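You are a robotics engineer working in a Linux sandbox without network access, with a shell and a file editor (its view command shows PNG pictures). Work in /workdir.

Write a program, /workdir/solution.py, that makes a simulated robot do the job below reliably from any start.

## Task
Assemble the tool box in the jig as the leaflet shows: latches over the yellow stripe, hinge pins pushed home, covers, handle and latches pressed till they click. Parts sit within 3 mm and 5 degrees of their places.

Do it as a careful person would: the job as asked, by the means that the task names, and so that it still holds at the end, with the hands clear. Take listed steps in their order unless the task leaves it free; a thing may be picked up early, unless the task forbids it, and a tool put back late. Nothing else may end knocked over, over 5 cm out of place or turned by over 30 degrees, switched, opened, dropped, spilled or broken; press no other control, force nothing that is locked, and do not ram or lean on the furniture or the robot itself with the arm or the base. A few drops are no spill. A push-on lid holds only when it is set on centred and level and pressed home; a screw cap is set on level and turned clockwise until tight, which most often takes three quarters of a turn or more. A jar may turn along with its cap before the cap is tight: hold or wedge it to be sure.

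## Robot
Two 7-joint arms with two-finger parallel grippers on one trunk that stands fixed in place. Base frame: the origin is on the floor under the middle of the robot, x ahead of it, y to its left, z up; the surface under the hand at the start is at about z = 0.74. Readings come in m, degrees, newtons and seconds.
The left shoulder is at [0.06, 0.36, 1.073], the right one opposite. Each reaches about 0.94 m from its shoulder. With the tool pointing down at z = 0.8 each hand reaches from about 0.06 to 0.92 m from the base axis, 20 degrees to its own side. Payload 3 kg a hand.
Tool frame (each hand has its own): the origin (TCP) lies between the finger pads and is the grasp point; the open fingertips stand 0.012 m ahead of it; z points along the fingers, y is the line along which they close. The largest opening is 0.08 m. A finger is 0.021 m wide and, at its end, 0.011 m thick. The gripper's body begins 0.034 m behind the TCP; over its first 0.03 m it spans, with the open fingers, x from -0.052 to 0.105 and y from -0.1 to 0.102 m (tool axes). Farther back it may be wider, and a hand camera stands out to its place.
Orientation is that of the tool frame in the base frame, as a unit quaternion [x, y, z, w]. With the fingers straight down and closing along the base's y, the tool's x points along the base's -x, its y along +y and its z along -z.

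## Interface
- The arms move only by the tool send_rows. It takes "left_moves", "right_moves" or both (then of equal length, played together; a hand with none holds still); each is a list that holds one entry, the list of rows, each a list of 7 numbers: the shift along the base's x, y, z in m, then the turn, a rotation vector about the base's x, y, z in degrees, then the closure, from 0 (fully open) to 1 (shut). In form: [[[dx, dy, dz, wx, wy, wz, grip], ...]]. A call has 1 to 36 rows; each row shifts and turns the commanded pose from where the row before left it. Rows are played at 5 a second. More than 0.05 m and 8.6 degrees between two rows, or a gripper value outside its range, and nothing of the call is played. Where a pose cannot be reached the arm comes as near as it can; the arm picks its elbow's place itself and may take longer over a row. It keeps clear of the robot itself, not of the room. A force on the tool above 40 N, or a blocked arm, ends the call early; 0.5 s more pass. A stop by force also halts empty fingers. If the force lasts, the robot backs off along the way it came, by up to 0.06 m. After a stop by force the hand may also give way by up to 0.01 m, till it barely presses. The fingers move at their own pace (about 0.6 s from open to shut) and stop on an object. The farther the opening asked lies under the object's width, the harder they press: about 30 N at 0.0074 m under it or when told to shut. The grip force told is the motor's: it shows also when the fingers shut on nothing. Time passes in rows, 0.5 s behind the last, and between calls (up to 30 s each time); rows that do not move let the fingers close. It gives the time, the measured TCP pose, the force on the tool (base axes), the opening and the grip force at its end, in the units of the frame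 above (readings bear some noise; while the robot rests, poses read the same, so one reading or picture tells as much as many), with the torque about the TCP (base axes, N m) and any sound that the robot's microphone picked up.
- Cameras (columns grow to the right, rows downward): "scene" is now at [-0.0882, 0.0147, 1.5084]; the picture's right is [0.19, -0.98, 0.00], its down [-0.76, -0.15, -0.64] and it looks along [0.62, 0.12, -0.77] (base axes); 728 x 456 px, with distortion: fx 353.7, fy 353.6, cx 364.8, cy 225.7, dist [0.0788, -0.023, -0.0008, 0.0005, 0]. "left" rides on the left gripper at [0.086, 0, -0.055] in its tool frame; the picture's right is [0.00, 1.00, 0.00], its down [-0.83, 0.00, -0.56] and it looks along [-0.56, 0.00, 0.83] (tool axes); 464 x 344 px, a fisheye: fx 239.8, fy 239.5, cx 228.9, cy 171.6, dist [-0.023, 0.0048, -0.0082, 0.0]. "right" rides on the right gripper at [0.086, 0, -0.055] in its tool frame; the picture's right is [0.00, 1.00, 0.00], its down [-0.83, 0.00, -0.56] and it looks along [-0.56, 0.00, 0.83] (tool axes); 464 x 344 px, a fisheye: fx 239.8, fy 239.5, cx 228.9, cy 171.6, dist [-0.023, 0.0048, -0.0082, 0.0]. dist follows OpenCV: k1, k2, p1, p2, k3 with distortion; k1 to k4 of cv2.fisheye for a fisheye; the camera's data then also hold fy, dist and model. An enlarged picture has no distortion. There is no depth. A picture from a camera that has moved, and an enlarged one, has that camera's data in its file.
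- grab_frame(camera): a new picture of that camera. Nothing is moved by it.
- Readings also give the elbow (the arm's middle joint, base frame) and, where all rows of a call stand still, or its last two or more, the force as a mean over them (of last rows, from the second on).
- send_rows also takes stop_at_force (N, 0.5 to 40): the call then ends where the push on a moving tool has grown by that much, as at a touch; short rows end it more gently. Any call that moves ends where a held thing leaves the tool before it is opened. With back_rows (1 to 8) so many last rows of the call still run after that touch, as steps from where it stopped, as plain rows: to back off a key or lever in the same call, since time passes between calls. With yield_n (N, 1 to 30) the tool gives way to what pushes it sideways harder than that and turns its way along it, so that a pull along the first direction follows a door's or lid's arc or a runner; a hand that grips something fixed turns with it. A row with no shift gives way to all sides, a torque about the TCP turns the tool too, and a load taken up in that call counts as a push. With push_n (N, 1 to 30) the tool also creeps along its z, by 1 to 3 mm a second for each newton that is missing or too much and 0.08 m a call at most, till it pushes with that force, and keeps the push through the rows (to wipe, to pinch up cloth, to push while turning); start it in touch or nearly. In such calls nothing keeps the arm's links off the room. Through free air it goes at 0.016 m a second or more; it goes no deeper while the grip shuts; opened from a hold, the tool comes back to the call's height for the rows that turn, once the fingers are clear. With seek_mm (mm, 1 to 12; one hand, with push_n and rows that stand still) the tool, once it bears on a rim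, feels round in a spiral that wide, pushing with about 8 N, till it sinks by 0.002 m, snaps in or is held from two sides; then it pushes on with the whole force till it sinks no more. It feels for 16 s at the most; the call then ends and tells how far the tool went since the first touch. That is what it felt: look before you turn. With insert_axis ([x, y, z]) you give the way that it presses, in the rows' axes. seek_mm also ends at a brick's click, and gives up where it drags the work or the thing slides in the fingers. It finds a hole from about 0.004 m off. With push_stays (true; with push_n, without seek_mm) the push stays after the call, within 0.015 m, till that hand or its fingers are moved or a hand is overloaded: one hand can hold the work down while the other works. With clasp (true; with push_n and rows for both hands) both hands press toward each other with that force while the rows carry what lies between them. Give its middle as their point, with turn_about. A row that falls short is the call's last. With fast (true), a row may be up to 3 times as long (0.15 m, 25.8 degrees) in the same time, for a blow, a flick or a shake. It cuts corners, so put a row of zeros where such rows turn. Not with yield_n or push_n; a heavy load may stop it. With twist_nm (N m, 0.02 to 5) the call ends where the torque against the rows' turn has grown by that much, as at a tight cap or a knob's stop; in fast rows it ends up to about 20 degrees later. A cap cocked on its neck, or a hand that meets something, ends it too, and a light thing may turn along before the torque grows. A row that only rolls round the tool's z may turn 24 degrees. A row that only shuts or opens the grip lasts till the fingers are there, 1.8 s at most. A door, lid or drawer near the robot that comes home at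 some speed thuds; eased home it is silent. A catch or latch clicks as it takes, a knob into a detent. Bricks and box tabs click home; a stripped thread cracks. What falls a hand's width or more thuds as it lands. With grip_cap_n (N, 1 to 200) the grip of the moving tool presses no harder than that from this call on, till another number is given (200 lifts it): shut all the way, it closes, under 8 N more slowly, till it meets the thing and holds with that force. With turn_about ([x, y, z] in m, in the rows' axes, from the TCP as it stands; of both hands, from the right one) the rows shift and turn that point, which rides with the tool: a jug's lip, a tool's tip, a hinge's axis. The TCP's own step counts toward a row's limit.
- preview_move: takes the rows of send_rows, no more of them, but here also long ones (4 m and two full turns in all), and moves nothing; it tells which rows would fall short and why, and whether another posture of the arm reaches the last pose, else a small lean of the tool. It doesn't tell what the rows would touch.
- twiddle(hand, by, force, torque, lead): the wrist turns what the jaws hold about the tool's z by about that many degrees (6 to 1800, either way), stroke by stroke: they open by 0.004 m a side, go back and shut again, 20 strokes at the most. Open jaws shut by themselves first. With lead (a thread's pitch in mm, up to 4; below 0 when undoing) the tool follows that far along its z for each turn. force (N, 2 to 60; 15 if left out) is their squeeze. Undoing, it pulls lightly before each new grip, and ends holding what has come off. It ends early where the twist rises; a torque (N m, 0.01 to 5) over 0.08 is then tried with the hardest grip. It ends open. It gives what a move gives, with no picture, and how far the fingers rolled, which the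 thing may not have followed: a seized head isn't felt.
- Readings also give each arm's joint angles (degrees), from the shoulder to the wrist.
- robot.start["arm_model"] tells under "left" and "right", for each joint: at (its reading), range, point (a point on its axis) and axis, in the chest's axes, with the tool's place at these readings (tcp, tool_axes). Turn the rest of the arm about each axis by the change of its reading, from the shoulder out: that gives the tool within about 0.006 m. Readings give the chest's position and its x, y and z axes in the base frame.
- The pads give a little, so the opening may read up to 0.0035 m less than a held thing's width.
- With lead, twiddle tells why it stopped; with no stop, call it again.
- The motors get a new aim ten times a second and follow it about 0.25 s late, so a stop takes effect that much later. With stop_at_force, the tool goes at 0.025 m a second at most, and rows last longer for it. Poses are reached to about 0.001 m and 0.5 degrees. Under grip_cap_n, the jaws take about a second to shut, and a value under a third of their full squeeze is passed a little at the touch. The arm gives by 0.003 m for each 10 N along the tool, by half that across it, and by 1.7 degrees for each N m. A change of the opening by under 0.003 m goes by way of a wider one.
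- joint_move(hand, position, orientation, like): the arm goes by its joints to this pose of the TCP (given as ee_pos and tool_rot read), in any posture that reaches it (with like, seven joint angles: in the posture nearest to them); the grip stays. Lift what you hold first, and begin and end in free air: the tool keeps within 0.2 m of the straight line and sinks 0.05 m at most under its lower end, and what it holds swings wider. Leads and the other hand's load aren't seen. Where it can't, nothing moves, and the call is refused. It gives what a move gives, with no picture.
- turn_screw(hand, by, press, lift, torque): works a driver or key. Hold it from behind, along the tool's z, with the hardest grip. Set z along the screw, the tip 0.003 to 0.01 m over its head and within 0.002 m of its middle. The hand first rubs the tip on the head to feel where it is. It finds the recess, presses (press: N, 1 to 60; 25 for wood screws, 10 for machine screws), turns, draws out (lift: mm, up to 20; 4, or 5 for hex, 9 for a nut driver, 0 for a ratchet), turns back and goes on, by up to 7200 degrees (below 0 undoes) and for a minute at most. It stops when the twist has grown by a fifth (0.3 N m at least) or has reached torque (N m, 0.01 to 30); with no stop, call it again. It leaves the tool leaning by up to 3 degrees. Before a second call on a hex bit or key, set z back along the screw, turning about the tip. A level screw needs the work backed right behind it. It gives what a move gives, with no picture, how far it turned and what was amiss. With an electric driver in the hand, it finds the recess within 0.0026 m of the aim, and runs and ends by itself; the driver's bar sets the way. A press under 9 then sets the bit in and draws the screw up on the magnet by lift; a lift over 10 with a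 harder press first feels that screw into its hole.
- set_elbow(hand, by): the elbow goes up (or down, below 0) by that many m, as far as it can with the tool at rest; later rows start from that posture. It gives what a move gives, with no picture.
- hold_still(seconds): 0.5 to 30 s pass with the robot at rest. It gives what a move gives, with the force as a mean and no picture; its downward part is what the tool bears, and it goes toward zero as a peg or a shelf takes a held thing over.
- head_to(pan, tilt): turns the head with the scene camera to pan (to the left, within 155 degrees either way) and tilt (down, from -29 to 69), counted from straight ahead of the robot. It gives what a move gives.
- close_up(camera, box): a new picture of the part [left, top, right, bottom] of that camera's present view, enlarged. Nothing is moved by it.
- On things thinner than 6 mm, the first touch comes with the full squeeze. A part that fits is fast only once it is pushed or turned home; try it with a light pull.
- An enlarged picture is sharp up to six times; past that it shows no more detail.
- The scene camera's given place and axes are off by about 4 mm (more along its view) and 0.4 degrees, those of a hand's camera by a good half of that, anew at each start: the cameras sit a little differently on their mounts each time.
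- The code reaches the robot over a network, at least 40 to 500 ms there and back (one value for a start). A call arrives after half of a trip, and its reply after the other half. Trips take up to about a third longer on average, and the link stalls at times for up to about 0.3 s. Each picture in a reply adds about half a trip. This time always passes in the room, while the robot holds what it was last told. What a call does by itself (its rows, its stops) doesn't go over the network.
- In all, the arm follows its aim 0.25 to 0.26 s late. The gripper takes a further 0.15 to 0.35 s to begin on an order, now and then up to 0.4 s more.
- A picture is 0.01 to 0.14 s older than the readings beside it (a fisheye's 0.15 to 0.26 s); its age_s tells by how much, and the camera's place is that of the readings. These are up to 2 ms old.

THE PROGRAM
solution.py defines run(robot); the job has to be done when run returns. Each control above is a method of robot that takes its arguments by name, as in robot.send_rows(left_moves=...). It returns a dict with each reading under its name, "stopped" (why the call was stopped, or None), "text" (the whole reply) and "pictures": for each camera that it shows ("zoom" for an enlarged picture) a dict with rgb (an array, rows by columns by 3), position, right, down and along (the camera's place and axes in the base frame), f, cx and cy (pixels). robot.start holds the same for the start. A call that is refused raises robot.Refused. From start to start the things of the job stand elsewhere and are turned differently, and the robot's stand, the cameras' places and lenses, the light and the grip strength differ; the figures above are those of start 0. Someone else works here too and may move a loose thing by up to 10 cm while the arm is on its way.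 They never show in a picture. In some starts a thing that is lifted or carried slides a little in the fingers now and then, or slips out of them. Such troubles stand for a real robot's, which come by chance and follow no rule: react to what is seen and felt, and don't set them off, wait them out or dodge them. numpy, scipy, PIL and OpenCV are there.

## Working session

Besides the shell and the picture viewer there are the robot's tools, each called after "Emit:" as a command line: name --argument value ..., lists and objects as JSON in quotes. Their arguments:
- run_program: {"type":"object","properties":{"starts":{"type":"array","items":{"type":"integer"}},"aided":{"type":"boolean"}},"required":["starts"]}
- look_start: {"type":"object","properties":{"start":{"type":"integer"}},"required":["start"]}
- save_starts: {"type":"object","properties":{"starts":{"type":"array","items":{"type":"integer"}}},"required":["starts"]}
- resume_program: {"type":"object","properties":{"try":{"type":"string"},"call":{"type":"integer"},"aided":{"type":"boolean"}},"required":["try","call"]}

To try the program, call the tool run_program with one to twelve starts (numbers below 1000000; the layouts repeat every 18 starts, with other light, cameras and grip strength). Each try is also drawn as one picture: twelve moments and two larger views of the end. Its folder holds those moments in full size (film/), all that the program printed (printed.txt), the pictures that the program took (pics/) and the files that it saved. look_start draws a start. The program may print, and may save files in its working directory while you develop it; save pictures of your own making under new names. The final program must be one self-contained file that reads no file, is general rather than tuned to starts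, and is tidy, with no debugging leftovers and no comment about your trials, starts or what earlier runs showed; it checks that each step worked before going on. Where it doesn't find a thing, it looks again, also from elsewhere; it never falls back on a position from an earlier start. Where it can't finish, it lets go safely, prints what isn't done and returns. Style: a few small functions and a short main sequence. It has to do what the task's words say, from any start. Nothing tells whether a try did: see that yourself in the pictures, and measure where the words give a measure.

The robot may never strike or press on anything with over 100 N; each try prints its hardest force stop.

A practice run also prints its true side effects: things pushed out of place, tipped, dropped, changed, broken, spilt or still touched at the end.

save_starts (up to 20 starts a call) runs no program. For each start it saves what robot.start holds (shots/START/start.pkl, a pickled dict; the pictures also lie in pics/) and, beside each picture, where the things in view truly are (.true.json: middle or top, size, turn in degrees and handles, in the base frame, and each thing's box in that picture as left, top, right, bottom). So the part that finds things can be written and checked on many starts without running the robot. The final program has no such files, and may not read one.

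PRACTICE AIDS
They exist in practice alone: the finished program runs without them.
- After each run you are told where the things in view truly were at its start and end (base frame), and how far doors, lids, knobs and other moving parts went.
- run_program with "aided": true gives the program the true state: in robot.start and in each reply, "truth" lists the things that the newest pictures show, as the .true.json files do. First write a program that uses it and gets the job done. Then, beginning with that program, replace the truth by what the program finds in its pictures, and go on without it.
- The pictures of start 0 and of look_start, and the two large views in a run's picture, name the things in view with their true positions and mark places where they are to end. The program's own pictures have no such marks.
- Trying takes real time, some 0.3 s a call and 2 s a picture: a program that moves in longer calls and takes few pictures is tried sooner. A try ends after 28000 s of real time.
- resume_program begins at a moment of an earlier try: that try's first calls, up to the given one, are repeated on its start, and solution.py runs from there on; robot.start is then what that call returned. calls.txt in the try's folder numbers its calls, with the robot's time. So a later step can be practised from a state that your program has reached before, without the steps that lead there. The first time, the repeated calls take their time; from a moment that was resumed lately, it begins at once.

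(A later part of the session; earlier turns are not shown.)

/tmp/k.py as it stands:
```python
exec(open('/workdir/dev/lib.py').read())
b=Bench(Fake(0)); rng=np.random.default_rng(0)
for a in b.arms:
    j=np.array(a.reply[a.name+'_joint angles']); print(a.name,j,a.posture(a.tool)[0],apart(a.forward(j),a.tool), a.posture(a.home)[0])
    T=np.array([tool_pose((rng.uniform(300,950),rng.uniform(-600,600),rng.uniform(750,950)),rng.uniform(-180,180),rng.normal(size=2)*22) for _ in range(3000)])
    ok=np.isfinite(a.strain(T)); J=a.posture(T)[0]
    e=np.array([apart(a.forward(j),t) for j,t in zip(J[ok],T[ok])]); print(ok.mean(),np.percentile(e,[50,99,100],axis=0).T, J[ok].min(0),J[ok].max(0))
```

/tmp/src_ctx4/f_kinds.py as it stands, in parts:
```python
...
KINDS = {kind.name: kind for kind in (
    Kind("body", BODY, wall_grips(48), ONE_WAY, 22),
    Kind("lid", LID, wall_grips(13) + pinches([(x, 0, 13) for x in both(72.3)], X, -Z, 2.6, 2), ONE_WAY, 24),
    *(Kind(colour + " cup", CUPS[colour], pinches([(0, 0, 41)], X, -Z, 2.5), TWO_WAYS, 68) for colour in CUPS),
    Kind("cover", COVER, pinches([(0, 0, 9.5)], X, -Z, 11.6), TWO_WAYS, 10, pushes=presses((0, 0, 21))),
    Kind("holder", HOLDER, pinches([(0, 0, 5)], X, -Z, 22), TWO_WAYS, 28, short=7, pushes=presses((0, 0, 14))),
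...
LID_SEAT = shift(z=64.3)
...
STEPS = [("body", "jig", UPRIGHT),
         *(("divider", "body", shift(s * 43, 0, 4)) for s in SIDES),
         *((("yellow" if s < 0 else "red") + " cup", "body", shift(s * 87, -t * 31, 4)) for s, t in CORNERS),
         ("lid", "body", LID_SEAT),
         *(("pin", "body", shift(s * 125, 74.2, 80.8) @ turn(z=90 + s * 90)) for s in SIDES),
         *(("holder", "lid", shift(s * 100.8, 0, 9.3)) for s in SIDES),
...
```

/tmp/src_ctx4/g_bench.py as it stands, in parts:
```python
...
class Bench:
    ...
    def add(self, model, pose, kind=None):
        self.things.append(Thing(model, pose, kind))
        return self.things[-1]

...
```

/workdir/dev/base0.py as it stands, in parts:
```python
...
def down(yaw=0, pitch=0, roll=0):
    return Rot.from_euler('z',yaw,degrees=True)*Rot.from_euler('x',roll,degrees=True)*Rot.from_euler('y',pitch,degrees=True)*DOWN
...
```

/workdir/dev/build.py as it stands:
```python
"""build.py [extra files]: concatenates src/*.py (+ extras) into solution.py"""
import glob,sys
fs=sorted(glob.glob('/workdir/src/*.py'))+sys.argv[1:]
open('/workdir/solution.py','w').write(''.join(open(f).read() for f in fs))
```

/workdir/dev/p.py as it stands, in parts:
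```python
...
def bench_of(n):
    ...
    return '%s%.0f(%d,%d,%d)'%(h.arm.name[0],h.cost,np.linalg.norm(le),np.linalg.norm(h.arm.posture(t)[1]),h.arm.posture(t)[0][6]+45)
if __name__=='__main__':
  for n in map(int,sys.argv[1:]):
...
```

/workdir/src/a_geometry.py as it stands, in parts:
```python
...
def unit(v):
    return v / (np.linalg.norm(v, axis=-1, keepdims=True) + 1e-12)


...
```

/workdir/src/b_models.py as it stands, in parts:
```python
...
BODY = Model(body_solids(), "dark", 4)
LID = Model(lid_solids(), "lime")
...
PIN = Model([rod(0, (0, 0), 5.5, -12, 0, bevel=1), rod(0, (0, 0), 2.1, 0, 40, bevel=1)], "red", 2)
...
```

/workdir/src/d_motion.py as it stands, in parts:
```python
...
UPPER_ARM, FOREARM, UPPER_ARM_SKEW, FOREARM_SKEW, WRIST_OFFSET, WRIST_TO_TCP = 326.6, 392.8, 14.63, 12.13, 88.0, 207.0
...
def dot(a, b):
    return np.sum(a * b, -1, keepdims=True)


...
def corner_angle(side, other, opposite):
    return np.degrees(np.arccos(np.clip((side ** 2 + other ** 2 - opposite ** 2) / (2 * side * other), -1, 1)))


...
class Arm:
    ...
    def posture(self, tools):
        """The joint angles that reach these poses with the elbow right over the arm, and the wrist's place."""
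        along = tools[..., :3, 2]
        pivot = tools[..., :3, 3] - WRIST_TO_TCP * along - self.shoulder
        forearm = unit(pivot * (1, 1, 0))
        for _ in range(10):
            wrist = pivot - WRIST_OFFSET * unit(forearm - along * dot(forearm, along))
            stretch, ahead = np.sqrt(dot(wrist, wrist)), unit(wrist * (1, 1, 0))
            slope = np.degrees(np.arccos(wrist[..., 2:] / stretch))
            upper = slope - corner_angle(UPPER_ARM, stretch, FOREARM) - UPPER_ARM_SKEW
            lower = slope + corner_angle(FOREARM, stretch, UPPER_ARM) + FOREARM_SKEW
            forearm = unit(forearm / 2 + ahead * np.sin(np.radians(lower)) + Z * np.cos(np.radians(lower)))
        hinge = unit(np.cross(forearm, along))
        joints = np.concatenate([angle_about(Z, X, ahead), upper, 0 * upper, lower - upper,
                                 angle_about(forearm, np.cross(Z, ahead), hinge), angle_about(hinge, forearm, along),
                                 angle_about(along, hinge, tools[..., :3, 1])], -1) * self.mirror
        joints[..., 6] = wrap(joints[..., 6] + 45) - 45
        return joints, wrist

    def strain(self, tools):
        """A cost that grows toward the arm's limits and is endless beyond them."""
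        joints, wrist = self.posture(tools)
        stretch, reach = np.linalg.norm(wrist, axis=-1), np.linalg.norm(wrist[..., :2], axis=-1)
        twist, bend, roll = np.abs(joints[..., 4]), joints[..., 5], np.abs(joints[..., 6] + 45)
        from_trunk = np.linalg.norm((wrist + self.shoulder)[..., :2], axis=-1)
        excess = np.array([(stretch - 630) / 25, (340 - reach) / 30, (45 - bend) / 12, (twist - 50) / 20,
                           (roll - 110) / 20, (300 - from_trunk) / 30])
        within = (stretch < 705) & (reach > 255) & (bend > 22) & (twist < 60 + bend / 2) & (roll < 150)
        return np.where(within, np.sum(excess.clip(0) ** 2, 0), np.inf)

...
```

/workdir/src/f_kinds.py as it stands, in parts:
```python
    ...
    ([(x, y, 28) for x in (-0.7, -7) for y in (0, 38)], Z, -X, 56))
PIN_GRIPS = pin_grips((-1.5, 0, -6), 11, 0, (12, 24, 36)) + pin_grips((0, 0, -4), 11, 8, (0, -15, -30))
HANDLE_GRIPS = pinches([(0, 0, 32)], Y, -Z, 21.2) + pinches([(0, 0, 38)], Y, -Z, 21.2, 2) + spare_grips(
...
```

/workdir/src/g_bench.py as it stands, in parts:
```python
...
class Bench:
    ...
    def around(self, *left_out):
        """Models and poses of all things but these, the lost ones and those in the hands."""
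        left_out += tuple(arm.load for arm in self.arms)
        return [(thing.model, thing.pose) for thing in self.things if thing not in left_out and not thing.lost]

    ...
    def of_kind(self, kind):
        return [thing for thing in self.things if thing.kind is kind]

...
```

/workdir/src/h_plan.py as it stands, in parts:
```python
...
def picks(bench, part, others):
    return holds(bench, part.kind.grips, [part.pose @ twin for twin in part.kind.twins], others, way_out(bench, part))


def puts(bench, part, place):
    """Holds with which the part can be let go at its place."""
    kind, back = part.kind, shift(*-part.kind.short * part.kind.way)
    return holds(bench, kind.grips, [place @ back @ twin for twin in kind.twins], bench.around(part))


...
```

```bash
    stands = [(thing.model, thing.pose) for thing in bench.things if thing.kind is None]
    gaps = {part: clearance(part.model, part.pose, box, 130) for part in bench.loose() if part.model not in (BODY, LID, DIVIDER, PIN)}
    return [part for part, gap in gaps.items() if gap < 6 or (gap < 130 and cost(part, stands + box) > cost(part, stands) + 9)]
E
cat > src/i_work.py <<'E'


# ---------------------------------------------------------------- taking, passing and fitting parts

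SEEN = 0.4
# Where a part is tried, across its way, when it does not go in.
TRIALS = ((0, 0), (0, 0), (1.1, 0), (-1.1, 0), (0, 1.1), (0, -1.1), (2.2, 0), (-2.2, 0), (0, 2.2), (0, -2.2))


def inspect(bench, arm, part):
    """Fits a loose part, and the parts right beside it, in a picture from the hand above it."""
    under = arm.tool[:3, 3] + upward(arm.tool) * (part.middle[2] - arm.tool[2, 3]) / upward(arm.tool)[2]
    view = arm.look(np.vstack([part.corners, under + 40 * np.array([X, -X, Y, -Y])]))
    beside = [other for other in bench.loose() if other is not part and clearance(other.model, other.pose, [(part.model, part.pose)], 35) < 35]
    for thing in (*beside, part):
        found = fit(thing.model, thing.pose, [view], (3, 3, 0.3, 0.2, 0.2, 4), bench.around(thing), upright_frame(thing.model, thing.pose))
        if found.outline > SEEN:
            thing.pose = found.pose
    if found.outline <= SEEN:
        raise Trouble("the %s is not where it was" % part.kind.name)


def upward(tool):
    """The steepest way up along which the fingers slide off what lies between them."""
    return unit(Z - tool[:3, 1] * tool[2, 1])


def over(part, tool, room):
    """The tool drawn back until its fingertips stand that far above the part."""
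    rise = max(TABLE_Z + 47, part.corners[:, 2].max()) + room - place_of(tool, 12 * Z)[2]
    return shift(*upward(tool) * rise / upward(tool)[2]) @ tool


def opening_for(hold, others):
    """The opening that leaves the fingers most room, toward the part and toward its neighbours."""
    def room(spare):
        return min(spare / 2, clearance(hand_model(round(hold.grip.width + spare)), hold.pose @ hold.grip.tool, others) + 1)
    return min(80, hold.grip.width + max((12, 9, 6), key=room))


def close_on(arm, part, grip):
    """Shuts the fingers, which centres the part between them."""
    error = six_of(inv(arm.tool) @ part.pose @ grip.tool) * (1, 0, 1, 0, 1, 0)
    arm.grip(0)
    if arm.opening < 1 or abs(arm.opening + 0.5 - grip.width) > 3:
        arm.grip(grip.width + 10)
        raise Trouble("the fingers did not close on the %s" % part.kind.name)
    arm.load, arm.gripped, arm.hold = part, grip, nudge(error) @ inv(grip.tool)


def pick(bench, part, hold):
    """Takes the part that lies under the hand, and lifts it."""
    arm, tool, pull = hold.arm, hold.pose @ hold.grip.tool, way_out(bench, part)
    arm.asked = opening_for(hold, bench.around(part))
    arm.settle(over(part, tool, 8), 1.5)
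    arm.go(tool, step=5, stop_at_force=6)
    if (arm.tool - tool)[:3, 3] @ upward(tool) > 3:
        raise Trouble("the fingers met something beside the %s" % part.kind.name)
    part.pose = hold.pose
    close_on(arm, part, hold.grip)
    freed = shift(*pull) @ arm.aim
    if not arm.go(freed, shift(z=10) @ freed, step=6):
        let_go(arm)
        raise Trouble("the %s did not come up" % part.kind.name)


def check_load(bench, arm, *also):
    """Fits the part between the fingers, where it may have slid or swung; the view also shows these points."""
    part = arm.load
    view = arm.look(np.vstack([place_of(arm.tool @ arm.hold, part.model.corners), *also]))
    found = fit(part.model, arm.tool @ arm.hold, [view], (1.5, 0.4, 1.5, 1.5, 2, 0.7), bench.around(), arm.tool)
    for swing in (0, 15, -15, 30, -30) if found.outline < SEEN + 0.15 else ():
        wide = fit(part.model, arm.tool @ turn(y=swing) @ arm.hold, [view], (5, 0.4, 5, 2, 7, 1), bench.around(), arm.tool)
        found = max(found, wide, key=lambda each: each.outline + each.inner - 0.1 * (each is wide))
    if found.outline < SEEN:
        raise Trouble("the %s is not between the fingers as it was" % part.kind.name)
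    arm.hold = inv(arm.tool) @ found.pose
    return view


def let_go(arm, away=None, spare=7):
    """Opens the fingers a little and draws the hand away."""
    part, arm.load = arm.load, None
    part.pose = arm.tool @ arm.hold
    arm.grip(arm.gripped.width + spare)
    arm.go(shift(*15 * (upward(arm.tool) if away is None else away)) @ arm.aim, step=6)


def set_down(bench, hold):
    """Lays the part in the hand on the table."""
    arm, part = hold.arm, hold.arm.load
    travel(bench, arm, raised(arm, hold.pose @ inv(arm.hold), TABLE_Z + 30))
    with suppress(Trouble):
        check_load(bench, arm)
    arm.go(shift(z=-2) @ hold.pose @ inv(arm.hold), step=4, stop_at_force=4)
    let_go(arm)
    part.pose = hold.pose


def hand_over(bench, route):
    """Passes the part to the other hand."""
    giver, taker, grip, part = route.pick.arm, route.put.arm, route.put.grip, route.pick.arm.load
    travel(bench, giver, route.meeting @ inv(giver.hold))
    check_load(bench, giver)
    part.pose, taker.asked = giver.tool @ giver.hold, min(80, grip.width + 12)
    travel(bench, taker, part.pose @ grip.tool @ shift(z=-130))
    try:
        taker.go(part.pose @ grip.tool @ shift(z=-40), step=25, rest=2)
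        giver.grip(0)
        check_load(bench, giver)
        part.pose = giver.tool @ giver.hold
        found = fit(part.model, part.pose, [taker.look(part.corners)], (1, 1, 1, 0.7, 0.7, 0.7), shapes(giver, giver.tool)[:1])
        part.pose = found.pose if found.outline > SEEN else part.pose
        taker.settle(part.pose @ grip.tool @ shift(z=-25))
        if not taker.go(part.pose @ grip.tool, step=5, stop_at_force=5):
            raise Trouble("the hands met in passing the %s" % part.kind.name)
        close_on(taker, part, grip)
        let_go(giver, -giver.tool[:3, 2], 11)
    finally:
        empty = giver if taker.load else taker
        empty.go(empty.aim @ shift(z=-110), step=20)
    park(bench, giver)


def refit_parent(bench, arm, parent, view):
    """Moves the estimate of the body or the lid some way toward what the view shows; the jig leaves it little play."""
    found = fit(parent.model, parent.pose, [view], (0.5, 0.5, 0.1, 0.05, 0.05, 0.2), bench.around(parent) + shapes(arm, arm.tool)[1:])
    if parent.kind and found.outline > SEEN:
        parent.pose = parent.pose @ nudge(0.3 * six_of(inv(parent.pose) @ found.pose))


def insert(bench, hold, parent, slot):
    """Lines the part in the hand up with its place and slides it in."""
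    arm, part, kind = hold.arm, hold.arm.load, hold.arm.load.kind
    twin = nearest_twin(kind, parent.pose @ slot, hold.pose)

    def tool_at(before, trial=(0, 0)):
        aside = trial[0] * np.cross(kind.way, Y) + trial[1] * Y
        return parent.pose @ slot @ shift(*aside - before * kind.way) @ twin @ inv(arm.hold)

    travel(bench, arm, shift(z=25 if kind.way[2] == 0 else 0) @ tool_at(kind.lead + 12))
    for trial in TRIALS:
        arm.go(tool_at(kind.lead + 8), step=8, rest=2, stop_at_force=10)
        refit_parent(bench, arm, parent, check_load(bench, arm, place_of(parent.pose @ slot, part.model.corners)))
        arm.settle(tool_at(kind.lead + 3, trial))
        arm.go(tool_at(kind.short or -3, trial), step=4, stop_at_force=10)
        if arm.clicked or has_entered(kind, arm.tool @ arm.hold, parent.pose @ slot):
            let_go(arm)
            return
    arm.go(tool_at(kind.lead + 8), step=8)
    raise Trouble("the %s does not go in" % kind.name)


def nearest_twin(kind, place, pose):
    return min(kind.twins, key=lambda twin: apart(place @ twin, pose)[1])


def has_entered(kind, pose, place):
    """Whether a part at this pose is in its place, or so far in that it can be pushed home."""
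    off = pose @ inv(nearest_twin(kind, place, pose))
    move = place_of(inv(place) @ off, kind.model.middle) - kind.model.middle
    left, most = move @ -kind.way, (kind.lead + kind.short) / 2 if kind.pushes else 3
    return -6 < left < most and np.linalg.norm(move + left * kind.way) < 5 and apart(off, place)[1] < 9


def push_home(bench, part, place, force):
    """Presses the part in with shut fingers."""
    kind, back = part.kind, -place[:3, :3] @ part.kind.way
    options = holds(bench, kind.pushes, [place @ twin for twin in kind.twins], bench.around(part)).values()
    if not options:
        raise Trouble("the fingers cannot get at the %s" % kind.name)
    hold = min(options, key=lambda hold: hold.cost + sum(apart(hold.arm.tool, hold.pose @ hold.grip.tool)) / 20)
    arm, tool, twin = hold.arm, hold.pose @ hold.grip.tool, nearest_twin(kind, place, part.pose)
    before = shift(*((part.pose - place @ twin)[:3, 3] @ back + 6) * back) @ tool
    park(bench, bench.other(arm))
    arm.go(shift(z=max(0, 12 + before[2, 3] - arm.aim[2, 3])) @ arm.aim)
    arm.asked = 0
    travel(bench, arm, shift(z=12) @ before)
    arm.grip(0)
    arm.settle(before)
    arm.go(shift(*-0.6 * force * back) @ tool, step=3, stop_at_force=force)
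    part.pose = shift(*max(0, (arm.tool - tool)[:3, 3] @ back) * back) @ place @ twin
    arm.go(shift(*(6 + max(0, (tool - arm.aim)[:3, 3] @ back)) * back) @ arm.aim, step=6)


def verify(bench, part, place):
    """Looks whether the part sits in its place."""
    arm = min(bench.arms, key=lambda arm: np.linalg.norm(arm.tool[:3, 3] - part.middle))
    arm.go(shift(z=45) @ arm.aim, rest=2)
    found = fit(part.model, part.pose, [arm.look(part.corners)], (1.5, 1.5, 1.5, 1, 1, 1), bench.around(part))
    if found.outline + found.inner > SEEN:
        part.pose = found.pose
    seat = place @ nearest_twin(part.kind, place, part.pose)
    off = six_of(inv(seat) @ part.pose)
    if np.abs(off).max() > 4 and not any(arm.clicked for arm in bench.arms):
        raise Trouble("the %s does not sit in its place" % part.kind.name)
    part.pose = seat @ nudge(off * (0.3, 0.3, 0, 0, 0, 0.3))


def finish(bench, part, place):
    """Presses a part home that has entered its place, till it clicks if it should, and checks it."""
    kind, bench.handled = part.kind, part
    for force in ((25, 35) if kind.clicks else (20,)) if kind.pushes else ():
        if not any(arm.clicked for arm in bench.arms):
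            push_home(bench, part, place, force)
    if kind.clicks and not any(arm.clicked for arm in bench.arms):
        raise Trouble("the %s has not clicked" % kind.name)
    verify(bench, part, place)
    part.loose, bench.handled, bench.named[kind.name] = False, None, part
    for arm in bench.arms:
        arm.clicked = False


def take(bench, choose):
    """Plans, looks at the chosen part from close by, plans anew if it lies otherwise, and takes it."""
    seen = None
    for _ in range(4):
        route, part = choose()
        if route.cost == np.inf:
            return route
        arm, tool, bench.handled = route.pick.arm, route.pick.pose @ route.pick.grip.tool, part
        if seen is part and max(apart(arm.tool, over(part, tool, 25))) < 15:
            break
        park(bench, bench.other(arm))
        arm.asked = opening_for(route.pick, bench.around(part))
        travel(bench, arm, over(part, tool, 25))
        inspect(bench, arm, part)
        seen = part
    pick(bench, part, route.pick)
    return route


def set_aside(bench, part):
    route = take(bench, lambda: plan_aside(bench, part))
    if route.cost == np.inf:
        raise Trouble("the %s cannot be moved" % part.kind.name)
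    set_down(bench, route.put)


def bring(bench, parts, parent, slot):
    """Takes one of these parts a stage on: into its place, or to where it can be gripped better."""
    route = take(bench, lambda: plan(bench, parts, parent.pose @ slot))
    if route.cost == np.inf:
        other = in_the_way(bench, parts)
        if other is None:
            bench.handled = parts[0]
            raise Trouble("the %s cannot be gripped" % parts[0].kind.name)
        set_aside(bench, other)
    elif route.stopover:
        set_down(bench, route.put)
    else:
        if route.meeting is not None:
            hand_over(bench, route)
        insert(bench, route.put, parent, slot)


def assemble(bench, name, parent, slot):
    """Does one step of the leaflet."""
    kind, parent, box = KINDS[name], bench.named[parent], [(FINISHED_BOX, bench.named["jig"].pose)]
    for _ in range(8):
        place = bench.place = parent.pose @ slot
        parts = [part for part in bench.loose() if part.kind is kind]
        if not parts:
            raise Trouble("the %s is not to be seen" % name)
        for part in parts:
            if has_entered(kind, part.pose, place):
                return finish(bench, part, place)
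        blocking = shut_in(bench, BODY if name == "body" else FINISHED_BOX) if name in ("body", "lid") else ()
        if blocking:
            set_aside(bench, blocking[0])
        else:
            bring(bench, [part for part in parts if clearance(part.model, part.pose, box) < 2] or parts, parent, slot)
    raise Trouble("the %s could not be brought to its place" % name)
E
cat > src/j_main.py <<'E'


# ---------------------------------------------------------------- the job

TRIES = 6


def prepare(bench):
    """Finds the jig and all parts; those that lie on or against a stand are looked at from close by."""
    views = head_views(bench)
    for pan, tilt in ((0, 45), (25, 45), (-25, 45)):
        if find_jig(views[0]) is None:
            bench.robot.head_to(pan=pan, tilt=tilt)
            bench.head = bench.robot.grab_frame(camera="scene")["pictures"]["scene"]
            views = head_views(bench)
    find_station(bench, views)
    first_survey(bench, views)
    stands = [(thing.model, thing.pose) for thing in bench.things if thing.kind is None]
    for part in bench.loose():
        part.lost = part.model is LATCH and clearance(LATCH, part.pose, stands, 30) < 25
        if part.lost:
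            search(bench, part, views)
    new_survey(bench, views)


def empty_hands(bench):
    """Draws the empty hands away, and lays down what the others hold."""
    for arm in sorted(bench.arms, key=lambda arm: arm.load is not None):
        if arm.load:
            hold = plan_release(bench, arm)
            if hold is None:
                raise Trouble("there is no room for the %s" % arm.load.kind.name)
            set_down(bench, hold)
        arm.go(shift(*20 * upward(arm.tool)) @ arm.aim, step=8)
        park(bench, arm)


def persist(bench, step):
    """Does a step; after any trouble it frees the hands, finds the parts anew and tries again."""
    for attempt in range(TRIES):
        try:
            if attempt:
                empty_hands(bench)
                if bench.handled:
                    bench.handled.lost, bench.handled = True, None
                new_survey(bench, head_views(bench))
            return assemble(bench, *step)
        except Trouble:
            if attempt == TRIES - 1:
                raise


def run(robot):
    bench, steps = Bench(robot), list(STEPS)
    try:
        prepare(bench)
        while steps:
            persist(bench, steps[0])
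            steps.pop(0)
    except Trouble as trouble:
        print("Stopped because %s. Not done: %s." % (trouble, ", ".join(step[0] for step in steps)))
    with suppress(Trouble):
        empty_hands(bench)
E
python - <<'E'
s=open('/workdir/src/a_geometry.py').read()
s=s.replace("from copy import copy","from contextlib import suppress\nfrom copy import copy")
open('/workdir/src/a_geometry.py','w').write(s)
s=open('/workdir/src/d_motion.py').read()
s=s.replace("self.load, self.hold, self.clicks = None, None, 0","self.load, self.gripped, self.hold, self.clicked = None, None, None, False")
s=s.replace('''self.clicks += "heard: snap" in reply["text"]''','''self.clicked |= "heard: snap" in reply["text"]''')
s=s.replace('''        if self.load and self.opening < 0.8:
            raise Trouble("the %s has slipped out of the fingers" % self.load.kind.name)''','''        if self.load and (self.opening < 0.8 or "left the tool" in (reply["stopped"] or "")):
            part, self.load = self.load, None
            part.pose, part.lost = self.tool @ self.hold, True
            raise Trouble("the %s has slipped out of the fingers" % part.kind.name)''')
s=s.replace('''"""One arm with its hand and camera: aim is the commanded pose, load the part held and hold its pose in the tool."""''','''"""One arm with its hand and camera.

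    aim: the commanded pose; load: the part held; gripped: the grip it was taken with; hold: its pose in the tool."""''')
open('/workdir/src/d_motion.py','w').write(s)

s=open('/workdir/dev/x_trace.py').read()
s=s.replace("""    if isinstance(x, Way): return 'Way(%s meet %s)' % (_short(x.put), None if x.meeting is None else six_of(x.meeting).round())""","""    if isinstance(x, Route): return 'Route(%s meet %s)' % (_short(x.put), None if x.meeting is None else six_of(x.meeting).round())""")
s=s.replace("'pick set_down hand_over insert push_home set_aside in_the_way'","'pick set_down hand_over insert push_home set_aside in_the_way search study'")
s=s.replace("    if views[0].tool is not None:\n        fr","    if views[0].tool is not None and not DEV.get('quiet'):\n        fr")
s=s.replace('''def let_go(bench, arm, *a):
    p = arm.tool @ arm.hold
    log('   let go', six_of(inv(bench.named['jig'].pose) @ p), 'F', arm.force); _let_go(bench, arm, *a)''','''def let_go(arm, *a):
    p = arm.tool @ arm.hold
    log('   let go', six_of(inv(DEV['bench'].named['jig'].pose) @ p), 'F', arm.force); _let_go(arm, *a)''')
s=s.replace('''_verify = verify
def verify(bench, arm, part, place):
    log('   before verify', six_of(inv(place) @ part.pose)); _verify(bench, arm, part, place)
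''','''_examine = examine
def examine(kind, views, known, point, expected):
    with open('examine.pkl', 'ab') as f:
        pickle.dump((kind.name, [(v.n, v.pose, v.tool, v.opening, v.f) for v in views], [(NAMES[id(m)], p) for m, p in known], point, expected), f)
    DEV['quiet'], t = True, time.time(); r = _examine(kind, views, known, point, expected); DEV['quiet'] = False
    log('   examined', kind.name, [v.n for v in views], point, None if r is None else (place_of(r, kind.model.middle), r[2, :3].round(2).tolist(), round(yaw_of(r))), 'best', DEV.pop('scores', [0])and'', 'real %d' % (time.time() - t))
    return r
def _init(s, text):
    Exception.__init__(s, text); log('TROUBLE', text); print(DEV['calls'], text)
Trouble.__init__ = _init
''')
s=s.replace("things=[(NAMES[id(t.model)], t.pose, t.kind and t.kind.name, t.loose) for t in bench.things]","things=[(NAMES[id(t.model)], t.pose, t.kind and t.kind.name, t.loose) for t in bench.things], lost=[t.lost for t in bench.things]")
s=s.replace('''def assemble(bench, kind, parent, slot):
    log('=== assemble', kind.name, slot[:3, 3], 'real %d' % (time.time() - DEV['t0'])); dump(bench, kind.name)
    _assemble(bench, kind, parent, slot)''','''def assemble(bench, name, parent, slot):
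    log('=== assemble', name, slot[:3, 3], 'real %d' % (time.time() - DEV['t0'])); dump(bench, name)
    _assemble(bench, name, parent, slot)''')
s=s.replace("    _prepare(bench); dump","    DEV['bench'] = bench; _prepare(bench); dump")
s=s.replace("    DEV['calls'] = state['calls']\n","    for t, l in zip(b.things, state.get('lost', [])): t.lost = l\n    DEV['calls'] = state['calls']; DEV['bench'] = b\n")
s=s.replace("'best', DEV.pop('scores', [0])and'', ","")
open('/workdir/dev/x_trace.py','w').write(s)

s=open('/tmp/p.py').read()
s=s.replace("r.way.put","r.put").replace("r.way.meeting","r.meeting").replace("h.arm.posture(t)[0],h.arm.posture(t)[2])","np.linalg.norm(h.arm.posture(t)[1]),h.arm.posture(t)[0][6]+45)")
open('/workdir/dev/p.py','w').write(s)
E
cp /tmp/benches*.pkl /tmp/t.py dev/ ; (python dev/p.py 0 1 2 3 4 5 6 7 8 > /tmp/p0.txt 2>&1 &) ; python dev/p.py 9 10 11 12 13 14 15 16 17; sleep 20; cat /tmp/p0.txt
```

```text
Traceback (most recent call last):
  File "/workdir/dev/p.py", line 42, in <module>
    if r.cost>(12 if name in('pin','latch') else 8): line+=f' {name[:3]}:{desc(r.pick)}'+('~' if r.meeting is not None else '>')+desc(r.put)+('@%d,%d'%tuple(r.put.pose[:2,3]) if r.stopover else '')+'=%d'%r.cost
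                                                                          ~~~~^^^^^^^^
  File "/workdir/dev/p.py", line 23, in desc
    t=h.pose@h.grip.tool; sp,le=spin_and_lean(t)
                                ^^^^^^^^^^^^^
NameError: name 'spin_and_lean' is not definedTraceback (most recent call last):
  File "/workdir/dev/p.py", line 42, in <module>
    if r.cost>(12 if name in('pin','latch') else 8): line+=f' {name[:3]}:{desc(r.pick)}'+('~' if r.meeting is not None else '>')+desc(r.put)+('@%d,%d'%tuple(r.put.pose[:2,3]) if r.stopover else '')+'=%d'%r.cost
                                                                          ~~~~^^^^^^^^
  File "/workdir/dev/p.py", line 23, in desc
    t=h.pose@h.grip.tool; sp,le=spin_and_lean(t)
                                ^^^^^^^^^^^^^
NameError: name 'spin_and_lean' is not defined
```

```bash
cd /workdir && sed -i 's/sp,le=spin_and_lean(t)/le=np.degrees(np.arccos(-t[2,2]))/; s#/tmp/benches#/workdir/dev/benches#g' dev/p.py && (python dev/p.py 0 1 2 3 4 5 6 7 8 > /tmp/p0.txt 2>&1 &) ; timeout 560 python dev/p.py 9 10 11 12 13 14 15 16 17; cat /tmp/p0.txt
```

```text
9: pin:l8(10,435,90)>l9(10,616,-33)=17 hol:r9(0,548,-86)>r9(0,629,-104)=17 lat:l8(0,553,-7)~r4(24,648,-25)=16 lat:l8(15,526,64)>l4(15,600,-9)@487,-108=30 t=31
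10: red:l0(11,563,58)>l1(11,478,16)@554,183=11 red:l0(12,550,36)>l0(11,472,59)@539,178=10 pin:l4(15,535,110)>l10(23,682,-31)=14 push:l6(23,679,-31) pin:r7(10,516,90)>r10(10,666,-34)=16 lat:r10(32,618,102)>r5(32,622,110)@518,153=34 t=23
11: [lid: latch [-147. -116.] 28@[750. 320.]] pin:r6(10,591,109)>r7(4,491,-14)@584,-154=39 pin:l5(4,652,-4)>l12(10,590,143)=16 t=30
12: hol:r5(16,453,48)>r9(15,634,66)=13 t=16
13: pin:l8(10,461,92)>l9(10,627,-28)=16 lat:l1(11,481,-108)>l0(11,613,-93)@492,-164=21 t=25
14: [body: latch [109. -32.] 36@[ 712. -543.]] [lid: latch [  93. -115.] NONE] hol:r5(11,448,5)>r5(11,644,59)=9 lat:NONE(picks [0] puts 16) t=14
15: [lid: latch [-126.   39.] NONE] lat:l8(32,470,3)~r4(11,542,-24)=18 lat:NONE(picks [0] puts 17) t=20
16: [body: holder [-139.  -97.] 14@[ 642. -594.]] bod:l7(0,654,39)>l7(0,648,-108)=13 pin:r7(10,503,95)>r9(10,616,-33)=15 lat:r6(0,564,-41)>r4(0,633,2)@521,160=28 t=22
17: [body: latch [ 115. -161.] 21@[ 825. -295.]] pin:l7(10,486,100)>l8(0,642,-23)=15 t=22
0: yel:l2(24,344,78)>l1(24,627,3)@718,357=14 pin:r6(10,591,109)>r6(4,489,60)@589,-182=38 pin:l9(4,683,88)>l8(10,590,-36)=16 lat:r9(16,475,70)>r4(15,635,81)@657,-127=31 lat:r9(15,437,69)>r5(15,492,23)@507,-127=32 t=45
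1: bod:l11(24,703,92)>l2(24,582,-58)=12 [lid: handle [-106. -108.] 16@[751. 368.]] pin:l8(10,478,86)>l10(10,666,-34)=17 push:r6(23,679,-31) lat:l2(36,620,7)~r8(24,686,-23)=16 lat:l8(0,491,46)~r4(11,626,-25)=16 t=28
2: [body: holder [ -15. -226.] 12@[ 632. -259.]] [lid: handle [-149.  -51.] 15@[742. 311.]] [lid: latch [-116.  104.] 29@[462. 306.]] pin:r2(23,520,-55)>r12(23,698,13)=13 lat:l7(31,636,27)~r3(11,494,-1)=18 t=27
3: [body: holder [-116.   57.] 16@[ 483. -237.]] [body: latch [-137.  -50.] 16@[ 713. -221.]] lid:r6(23,674,111)>r5(24,676,-41)=11 [blocker handle 11] t=29
4: [lid: handle [-126.  -90.] 13@[745. 206.]] pin:r8(10,437,104)>r8(10,600,-32)=16 lat:l10(0,521,-132)~r4(11,556,3)=19 lat:l5(16,573,75)>l5(15,646,1)@338,-249=29 t=29
5: [lid: handle [-145. -109.] 13@[753. 250.]] [lid: latch [-135.   29.] 29@[743. 329.]] t=23
```

```bash
cd /workdir && cat /tmp/p0.txt | tail -3; cat > /tmp/g.py <<'E'
import sys; sys.argv=sys.argv[:1]
exec(open('/workdir/dev/p.py').read().split("if __name__")[0])
for n in (9,0,11):
  b=bench_of(n); K=KINDS['pin']; J=b.named['jig'].pose; print(n,J[:2,3])
  for t in b.things:
    if t.kind and t.model is not PIN: t.lost=True
  b.add(BODY,J); b.add(LID,J@LID_SEAT)
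  p=b.of_kind(K)[0]
  for name,H in (('pick',picks(b,p,b.around(p))),('putL',puts(b,p,J@STEPS[8][2])),('putR',puts(b,p,J@STEPS[9][2]))):
    for a in b.arms: print(name,a.name[0],' '.join('%4.0f'%H[a,g].cost if (a,g) in H else '   -' for g in K.grips))
E
python /tmp/g.py
```

```text
4: [lid: handle [-126.  -90.] 13@[745. 206.]] pin:r8(10,437,104)>r8(10,600,-32)=16 lat:l10(0,521,-132)~r4(11,556,3)=19 lat:l5(16,573,75)>l5(15,646,1)@338,-249=29 t=29
5: [lid: handle [-145. -109.] 13@[753. 250.]] [lid: latch [-135.   29.] 29@[743. 329.]] t=23
6: [body: handle [ 115. -205.] 11@[ 767. -291.]] [lid: latch [-95.  30.] NONE] hol:r3(12,400,47)>r5(11,608,-91)=8 hol:l6(23,649,-80)>l6(24,647,-71)=12 lat:r9(45,460,71)~l3(11,563,-1)=21 lat:NONE(picks [0] puts 17) t=24
9 [715. 100.]
pick l    -    -    -    -    -    -    9   10    -    -    -    -
pick r    1    2    3    3    -    4    6    7    -    -    -    -
putL l    3    5    4    4    4    5    9   12    -    -    -    -
putL r    -    -    -    -    -    -    -    -    -    -    -    -
putR l    -    -    -    -    -    -    -    -    -    -    -    -
putR r    5    9    5    7    6    6   12    -    -    -    -    -
0 [615. 100.]
pick l    -    -    -    -    -    -    -    -    -    -    -    -
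pick r    2    2    4    3    -    4    6    7    -    -    -    -
putL l    3    4    3    4    4    5    8   12    -    -    -    -
putL r    -    -    -    -    -    -    -    -    -    -    -    -
putR l    -    4    6    5   10    9    -    9    -    -    -    -
putR r    3    7    4    5    5    5    8    -    -    -    -    -
11 [615. 100.]
pick l    -    -    -    -    -    -    -    -    -    -    -    -
pick r    2    2    4    3    -    4    6    7    -    -    -    -
putL l    3    4    3    4    4    5    8   12    -    -    -    -
putL r    -    -    -    -    -    -    -    -    -    -    -    -
putR l    -    4    6    5   10    9    -    9    -    -    -    -
putR r    3    7    4    5    5    5    8    -    -    -    -    -
```

```bash
cd /workdir && python - <<'E'
s=open('src/d_motion.py').read()
a=s.index('        forearm = unit(pivot * (1, 1, 0))'); b=s.index('        joints = np.concatenate')
s=s[:a]+'''        forearm = ahead = unit(pivot * (1, 1, 0))
        for _ in range(10):
            hinge = unit(np.cross(forearm, along) + 1e-4 * np.cross(Z, ahead))
            hinge = np.where((dot(forearm, along) > 0.9) & (dot(hinge, np.cross(Z, ahead)) < 0), -hinge, hinge)
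            wrist = pivot - WRIST_OFFSET * np.cross(along, hinge)
            stretch, ahead = np.sqrt(dot(wrist, wrist)), unit(wrist * (1, 1, 0))
            slope = np.degrees(np.arccos(wrist[..., 2:] / stretch))
            upper = slope - corner_angle(UPPER_ARM, stretch, FOREARM) - UPPER_ARM_SKEW
            lower = slope + corner_angle(FOREARM, stretch, UPPER_ARM) + FOREARM_SKEW
            forearm = unit(forearm / 2 + ahead * np.sin(np.radians(lower)) + Z * np.cos(np.radians(lower)))
'''+s[b:]
s=s.replace("""(45 - bend) / 12, (twist - 50) / 20,
                           (roll - 110) / 20, (300 - from_trunk) / 30])""","""(40 - bend).clip(max=28) / 12,
                           (twist - 50) / 20, (roll - 110) / 20, (300 - from_trunk) / 30])""")
s=s.replace("(bend > 22) & (twist < 60 + bend / 2)","(bend > -15) & (twist < np.clip(2.4 * bend, 20, 110))")
open('src/d_motion.py','w').write(s)
E
python /tmp/k.py; python /tmp/g.py
```

```text
left [ -1.7 -13.5   1.3 137.3   0.4  56.2  -0.7] [ -0.41 -13.47   0.   137.24   0.    56.23  -0.41] (np.float64(0.6457288639396939), np.float64(0.050712193630535654)) [-29.37 -34.54   0.   142.95   0.    71.59  -9.37]
0.343 [[0.06 0.07 1.41]
 [0.   0.01 0.35]] [ -47.75  -19.69   -0.     49.92 -101.77  -13.82 -194.96] [ 77.09  75.58  -0.   165.99  98.3  119.31 104.62]
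right [14.7 18.1  5.1 99.6 -1.8 62.4 20.3] [19.21 18.01  0.   99.6   0.   62.39 19.21] (np.float64(0.48558568517369655), np.float64(0.08720161135252556)) [-29.34 -34.56  -0.   142.97   0.    71.6   -9.34]
0.35 [[ 0.06  0.08 22.94]
 [ 0.    0.01  6.12]] [ -40.45  -22.06    0.     49.98 -107.04  -14.3  -194.9 ] [ 76.59  73.98   0.   165.71  98.66 121.59 104.91]
9 [715. 100.]
pick l    -    -    -    -    -    -    8    8    -    -    -    -
pick r    1    2    3    3    -    4    6    7    -    -    -    -
putL l    3    4    3    4    4    5    8   12    -    -    -    -
putL r    -    -    -    -    -    -    -    -    -    -    -    -
putR l    -    -    -    -    -    -    -    -    -    -    -    -
putR r    4    9    5    6    6    6   12    -    -    -    -    -
0 [615. 100.]
pick l    -    -    -    -    -    -   10   10    -    -    -    -
pick r    2    2    4    3    -    4    6    7    -    -    -    -
putL l    3    4    3    4    4    5    8   12    -    -    -    -
putL r    -    -    -    -    -    -    -    -    -    -    -    -
putR l    -    4    6    5   10    9    -    9    -    -    -    -
putR r    3    7    3    5    4    5    8    -    -    -    -    -
11 [615. 100.]
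pick l    -    -    -    -    -    -   10   10    -    -    -    -
pick r    2    2    4    3    -    4    6    7    -    -    -    -
putL l    3    4    3    4    4    5    8   12    -    -    -    -
putL r    -    -    -    -    -    -    -    -    -    -    -    -
putR l    -    4    6    5   10    9    -    9    -    -    -    -
putR r    3    7    3    5    4    5    8    -    -    -    -    -
```

```bash
cd /workdir && sed -i 's/pin_grips((0, 0, -4), 11, 8, (0, -15, -30))/pin_grips((-2.5, 0, -4), 11, 6, (0,)) + pin_grips((0, 0, -4), 11, 8, (-15, -30))/' src/f_kinds.py && python dev/build.py dev/x_trace.py && python -m pyflakes solution.py 2>&1 | head; python -c "
import ast,sys
src=open('solution.py').read(); ns={}; exec(compile(src,'s','exec'),ns); 
import builtins
names={n.id for n in ast.walk(ast.parse(src)) if isinstance(n,ast.Name) and isinstance(n.ctx,ast.Load)}
stored={n.id for n in ast.walk(ast.parse(src)) if isinstance(n,ast.Name) and not isinstance(n.ctx,ast.Load)}|{n.arg for n in ast.walk(ast.parse(src)) if isinstance(n,ast.arg)}|{n.name for n in ast.walk(ast.parse(src)) if isinstance(n,ast.FunctionDef)}
print(names-stored-set(ns)-set(dir(builtins)))"
```

```text
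python3.13: No module named pyflakes
{'trouble'}
```

Emit:
run_program --starts '[0,3,6,9]'

```text
start 0: the program ran to its end; ended at 1556 s after 848 calls; force stops 6, the hardest at 40 N; side effects: none; picture: runs/019_start0/film.png
truly, at the start (base frame, m): tool box body middle [0.753, 0.48, 0.784], turned -99.0 degrees; small box lid middle [0.655, -0.254, 0.756], turned -103.0 degrees; divider middle [0.438, 0.287, 0.772], turned -90.0 degrees; divider middle [0.438, 0.243, 0.772], turned -90.0 degrees; parts cup middle [0.39, 0.564, 0.769], turned -149.0 degrees; parts cup middle [0.397, 0.419, 0.769], turned 24.0 degrees; parts cup middle [0.529, 0.526, 0.769], turned -91.0 degrees; parts cup middle [0.584, 0.392, 0.769], turned -51.0 degrees; hinge pin middle [0.425, 0.182, 0.765], turned -90.0 degrees; bit holder middle [0.454, -0.324, 0.747], turned -85.0 degrees; hinge pin middle [0.425, 0.138, 0.765], turned -90.0 degrees; bit holder middle [0.467, -0.165, 0.747], turned -86.0 degrees; compartment cover middle [0.431, -0.232, 0.75], turned -92.0 degrees; clip latch middle [0.369, -0.023, 0.75], turned -176.0 degrees; compartment cover middle [0.46, -0.396, 0.75], turned 94.0 degrees; clip latch middle [0.405, -0.021, 0.777], turned -90.0 degrees
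truly, at the end (base frame, m): tool box body middle [0.62, 0.101, 0.796], turned -90.0 degrees; small box lid middle [0.619, 0.101, 0.832], turned -90.0 degrees; divider middle [0.616, 0.058, 0.784], turned 90.0 degrees; divider middle [0.615, 0.144, 0.784], turned -90.0 degrees; parts cup middle [0.647, 0.187, 0.785], turned 90.0 degrees; parts cup middle [0.584, 0.187, 0.785], turned 90.0 degrees; parts cup middle [0.585, 0.013, 0.785], turned -90.0 degrees; parts cup middle [0.647, 0.014, 0.785], turned -90.0 degrees; hinge pin middle [0.69, -0.01, 0.832], turned -1.0 degrees; bit holder middle [0.616, 0.001, 0.833], turned -90.0 degrees; hinge pin middle [0.69, 0.212, 0.832], turned -180.0 degrees; bit holder middle [0.616, 0.202, 0.833], turned -90.0 degrees; compartment cover middle [0.616, 0.201, 0.854], turned 90.0 degrees; clip latch middle [0.473, -0.132, 0.747], turned -90.0 degrees; compartment cover middle [0.616, 0.001, 0.854], turned 90.0 degrees; clip latch middle [0.543, 0.176, 0.832], turned -90.0 degrees
376 the fingers met something beside the holder
555 the left hand did not get where it was going
609 the left hand did not get where it was going
666 the left hand did not get where it was going
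720 the left hand did not get where it was going
777 the left hand did not get where it was going
831 the left hand did not get where it was going
Stopped because the left hand did not get where it was going. Not done: latch.

start 3: the program ran to its end; ended at 471 s after 240 calls; force stops 0; side effects: none; picture: runs/019_start3/film.png
truly, at the start (base frame, m): tool box body middle [0.747, 0.329, 0.784], turned -88.0 degrees; small box lid middle [0.927, -0.348, 0.756], turned 137.0 degrees; divider middle [0.538, 0.187, 0.772], turned -90.0 degrees; divider middle [0.538, 0.143, 0.772], turned -90.0 degrees; parts cup middle [0.493, 0.503, 0.769], turned -119.0 degrees; parts cup middle [0.498, 0.264, 0.769], turned 16.0 degrees; parts cup middle [0.594, 0.446, 0.769], turned 2.0 degrees; parts cup middle [0.612, 0.3, 0.769], turned -99.0 degrees; hinge pin middle [0.525, 0.082, 0.765], turned -90.0 degrees; bit holder middle [0.598, 0.057, 0.747], turned -2.0 degrees; hinge pin middle [0.525, 0.038, 0.765], turned -90.0 degrees; bit holder middle [0.623, -0.217, 0.747], turned 28.0 degrees; compartment cover middle [0.582, -0.345, 0.75], turned -89.0 degrees; clip latch middle [0.578, -0.05, 0.747], turned -123.0 degrees; compartment cover middle [0.542, -0.526, 0.75], turned -11.0 degrees; clip latch middle [0.573, -0.133, 0.747], turned 90.0 degrees
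truly, at the end (base frame, m): tool box body middle [0.747, 0.329, 0.784], turned -88.0 degrees; small box lid middle [0.927, -0.348, 0.756], turned 137.0 degrees; divider middle [0.538, 0.187, 0.772], turned -90.0 degrees; divider middle [0.539, 0.143, 0.772], turned -90.0 degrees; parts cup middle [0.493, 0.503, 0.769], turned -119.0 degrees; parts cup middle [0.498, 0.264, 0.769], turned 16.0 degrees; parts cup middle [0.594, 0.446, 0.769], turned 2.0 degrees; parts cup middle [0.612, 0.3, 0.769], turned -99.0 degrees; hinge pin middle [0.525, 0.082, 0.765], turned -90.0 degrees; bit holder middle [0.571, 0.069, 0.747], turned -6.0 degrees; hinge pin middle [0.525, 0.038, 0.765], turned -90.0 degrees; bit holder middle [0.623, -0.217, 0.747], turned 28.0 degrees; compartment cover middle [0.582, -0.345, 0.75], turned -89.0 degrees; clip latch middle [0.578, -0.05, 0.747], turned -123.0 degrees; compartment cover middle [0.542, -0.526, 0.75], turned -11.0 degrees; clip latch middle [0.573, -0.133, 0.747], turned 90.0 degrees
100 the holder is not where it was
139 the fingers met something beside the holder
181 the fingers met something beside the holder
214 the holder cannot be moved
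226 the holder cannot be moved
232 the holder cannot be moved
Stopped because the holder cannot be moved. Not done: body, divider, divider, yellow cup, yellow cup, red cup, red cup, lid, pin, pin, holder, holder, cover, cover, handle, latch, latch.

start 6: the program ran to its end; ended at 1210 s after 676 calls; force stops 0; side effects: none; picture: runs/019_start6/film.png
truly, at the start (base frame, m): tool box body middle [0.709, 0.268, 0.784], turned -105.0 degrees; small box lid middle [0.761, -0.487, 0.756], turned -111.0 degrees; divider middle [0.488, 0.137, 0.772], turned -90.0 degrees; divider middle [0.488, 0.093, 0.772], turned -90.0 degrees; parts cup middle [0.487, 0.455, 0.769], turned -174.0 degrees; parts cup middle [0.45, 0.22, 0.769], turned -14.0 degrees; parts cup middle [0.454, 0.352, 0.769], turned -79.0 degrees; parts cup middle [0.548, 0.238, 0.769], turned -89.0 degrees; hinge pin middle [0.475, 0.032, 0.765], turned -90.0 degrees; bit holder middle [0.553, -0.252, 0.747], turned -112.0 degrees; hinge pin middle [0.475, -0.012, 0.765], turned -90.0 degrees; bit holder middle [0.488, -0.326, 0.747], turned -89.0 degrees; compartment cover middle [0.519, -0.386, 0.75], turned -91.0 degrees; clip latch middle [0.526, -0.162, 0.747], turned -174.0 degrees; compartment cover middle [0.545, -0.521, 0.75], turned -38.0 degrees; clip latch middle [0.564, -0.021, 0.756], turned -112.0 degrees
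truly, at the end (base frame, m): tool box body middle [0.67, -0.049, 0.796], turned -90.0 degrees; small box lid middle [0.668, -0.049, 0.832], turned -90.0 degrees; divider middle [0.666, -0.006, 0.784], turned -90.0 degrees; divider middle [0.666, -0.092, 0.784], turned -90.0 degrees; parts cup middle [0.635, 0.037, 0.785], turned 90.0 degrees; parts cup middle [0.697, 0.037, 0.785], turned 90.0 degrees; parts cup middle [0.635, -0.137, 0.785], turned 89.0 degrees; parts cup middle [0.697, -0.136, 0.785], turned 90.0 degrees; hinge pin middle [0.74, -0.16, 0.832], turned 0.0 degrees; bit holder middle [0.666, -0.15, 0.833], turned -90.0 degrees; hinge pin middle [0.74, 0.062, 0.832], turned -179.0 degrees; bit holder middle [0.666, 0.051, 0.833], turned 90.0 degrees; compartment cover middle [0.666, 0.051, 0.854], turned 90.0 degrees; clip latch middle [0.593, -0.124, 0.832], turned -90.0 degrees; compartment cover middle [0.666, -0.15, 0.854], turned -90.0 degrees; clip latch middle [0.593, 0.026, 0.832], turned -90.0 degrees
185 the divider does not go in
344 the fingers met something beside the handle

start 9: the program ran to its end; ended at 885 s after 473 calls; force stops 0; side effects: none; picture: runs/019_start9/film.png
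truly, at the start (base frame, m): tool box body middle [0.787, 0.496, 0.784], turned 68.0 degrees; small box lid middle [0.718, -0.221, 0.756], turned -90.0 degrees; divider middle [0.538, 0.287, 0.772], turned -90.0 degrees; divider middle [0.538, 0.243, 0.772], turned -90.0 degrees; parts cup middle [0.557, 0.648, 0.769], turned -147.0 degrees; parts cup middle [0.504, 0.414, 0.769], turned -179.0 degrees; parts cup middle [0.549, 0.511, 0.769], turned -126.0 degrees; parts cup middle [0.609, 0.403, 0.769], turned -79.0 degrees; hinge pin middle [0.525, 0.182, 0.765], turned -90.0 degrees; bit holder middle [0.514, 0.102, 0.747], turned 89.0 degrees; hinge pin middle [0.525, 0.138, 0.765], turned -90.0 degrees; bit holder middle [0.544, -0.162, 0.747], turned -102.0 degrees; compartment cover middle [0.545, -0.262, 0.75], turned -79.0 degrees; clip latch middle [0.517, -0.087, 0.747], turned -6.0 degrees; compartment cover middle [0.63, -0.416, 0.75], turned 94.0 degrees; clip latch middle [0.474, 0.004, 0.75], turned -12.0 degrees
truly, at the end (base frame, m): tool box body middle [0.719, 0.099, 0.796], turned -90.0 degrees; small box lid middle [0.718, 0.099, 0.832], turned -90.0 degrees; divider middle [0.715, 0.056, 0.784], turned 90.0 degrees; divider middle [0.716, 0.142, 0.784], turned -90.0 degrees; parts cup middle [0.747, 0.186, 0.785], turned -90.0 degrees; parts cup middle [0.686, 0.187, 0.785], turned 90.0 degrees; parts cup middle [0.684, 0.012, 0.785], turned 90.0 degrees; parts cup middle [0.746, 0.013, 0.785], turned 90.0 degrees; hinge pin middle [0.525, 0.182, 0.765], turned -90.0 degrees; bit holder middle [0.514, 0.102, 0.747], turned 89.0 degrees; hinge pin middle [0.525, 0.138, 0.765], turned -90.0 degrees; bit holder middle [0.544, -0.162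, 0.747], turned -102.0 degrees; compartment cover middle [0.545, -0.262, 0.75], turned -79.0 degrees; clip latch middle [0.517, -0.087, 0.747], turned -6.0 degrees; compartment cover middle [0.63, -0.416, 0.75], turned 94.0 degrees; clip latch middle [0.474, 0.004, 0.75], turned -12.0 degrees
242 the fingers met something beside the pin
289 the fingers met something beside the pin
336 the fingers met something beside the pin
383 the fingers met something beside the pin
430 the fingers met something beside the pin
467 the pin cannot be gripped
Stopped because the pin cannot be gripped. Not done: pin, pin, holder, holder, cover, cover, handle, latch, latch.
```

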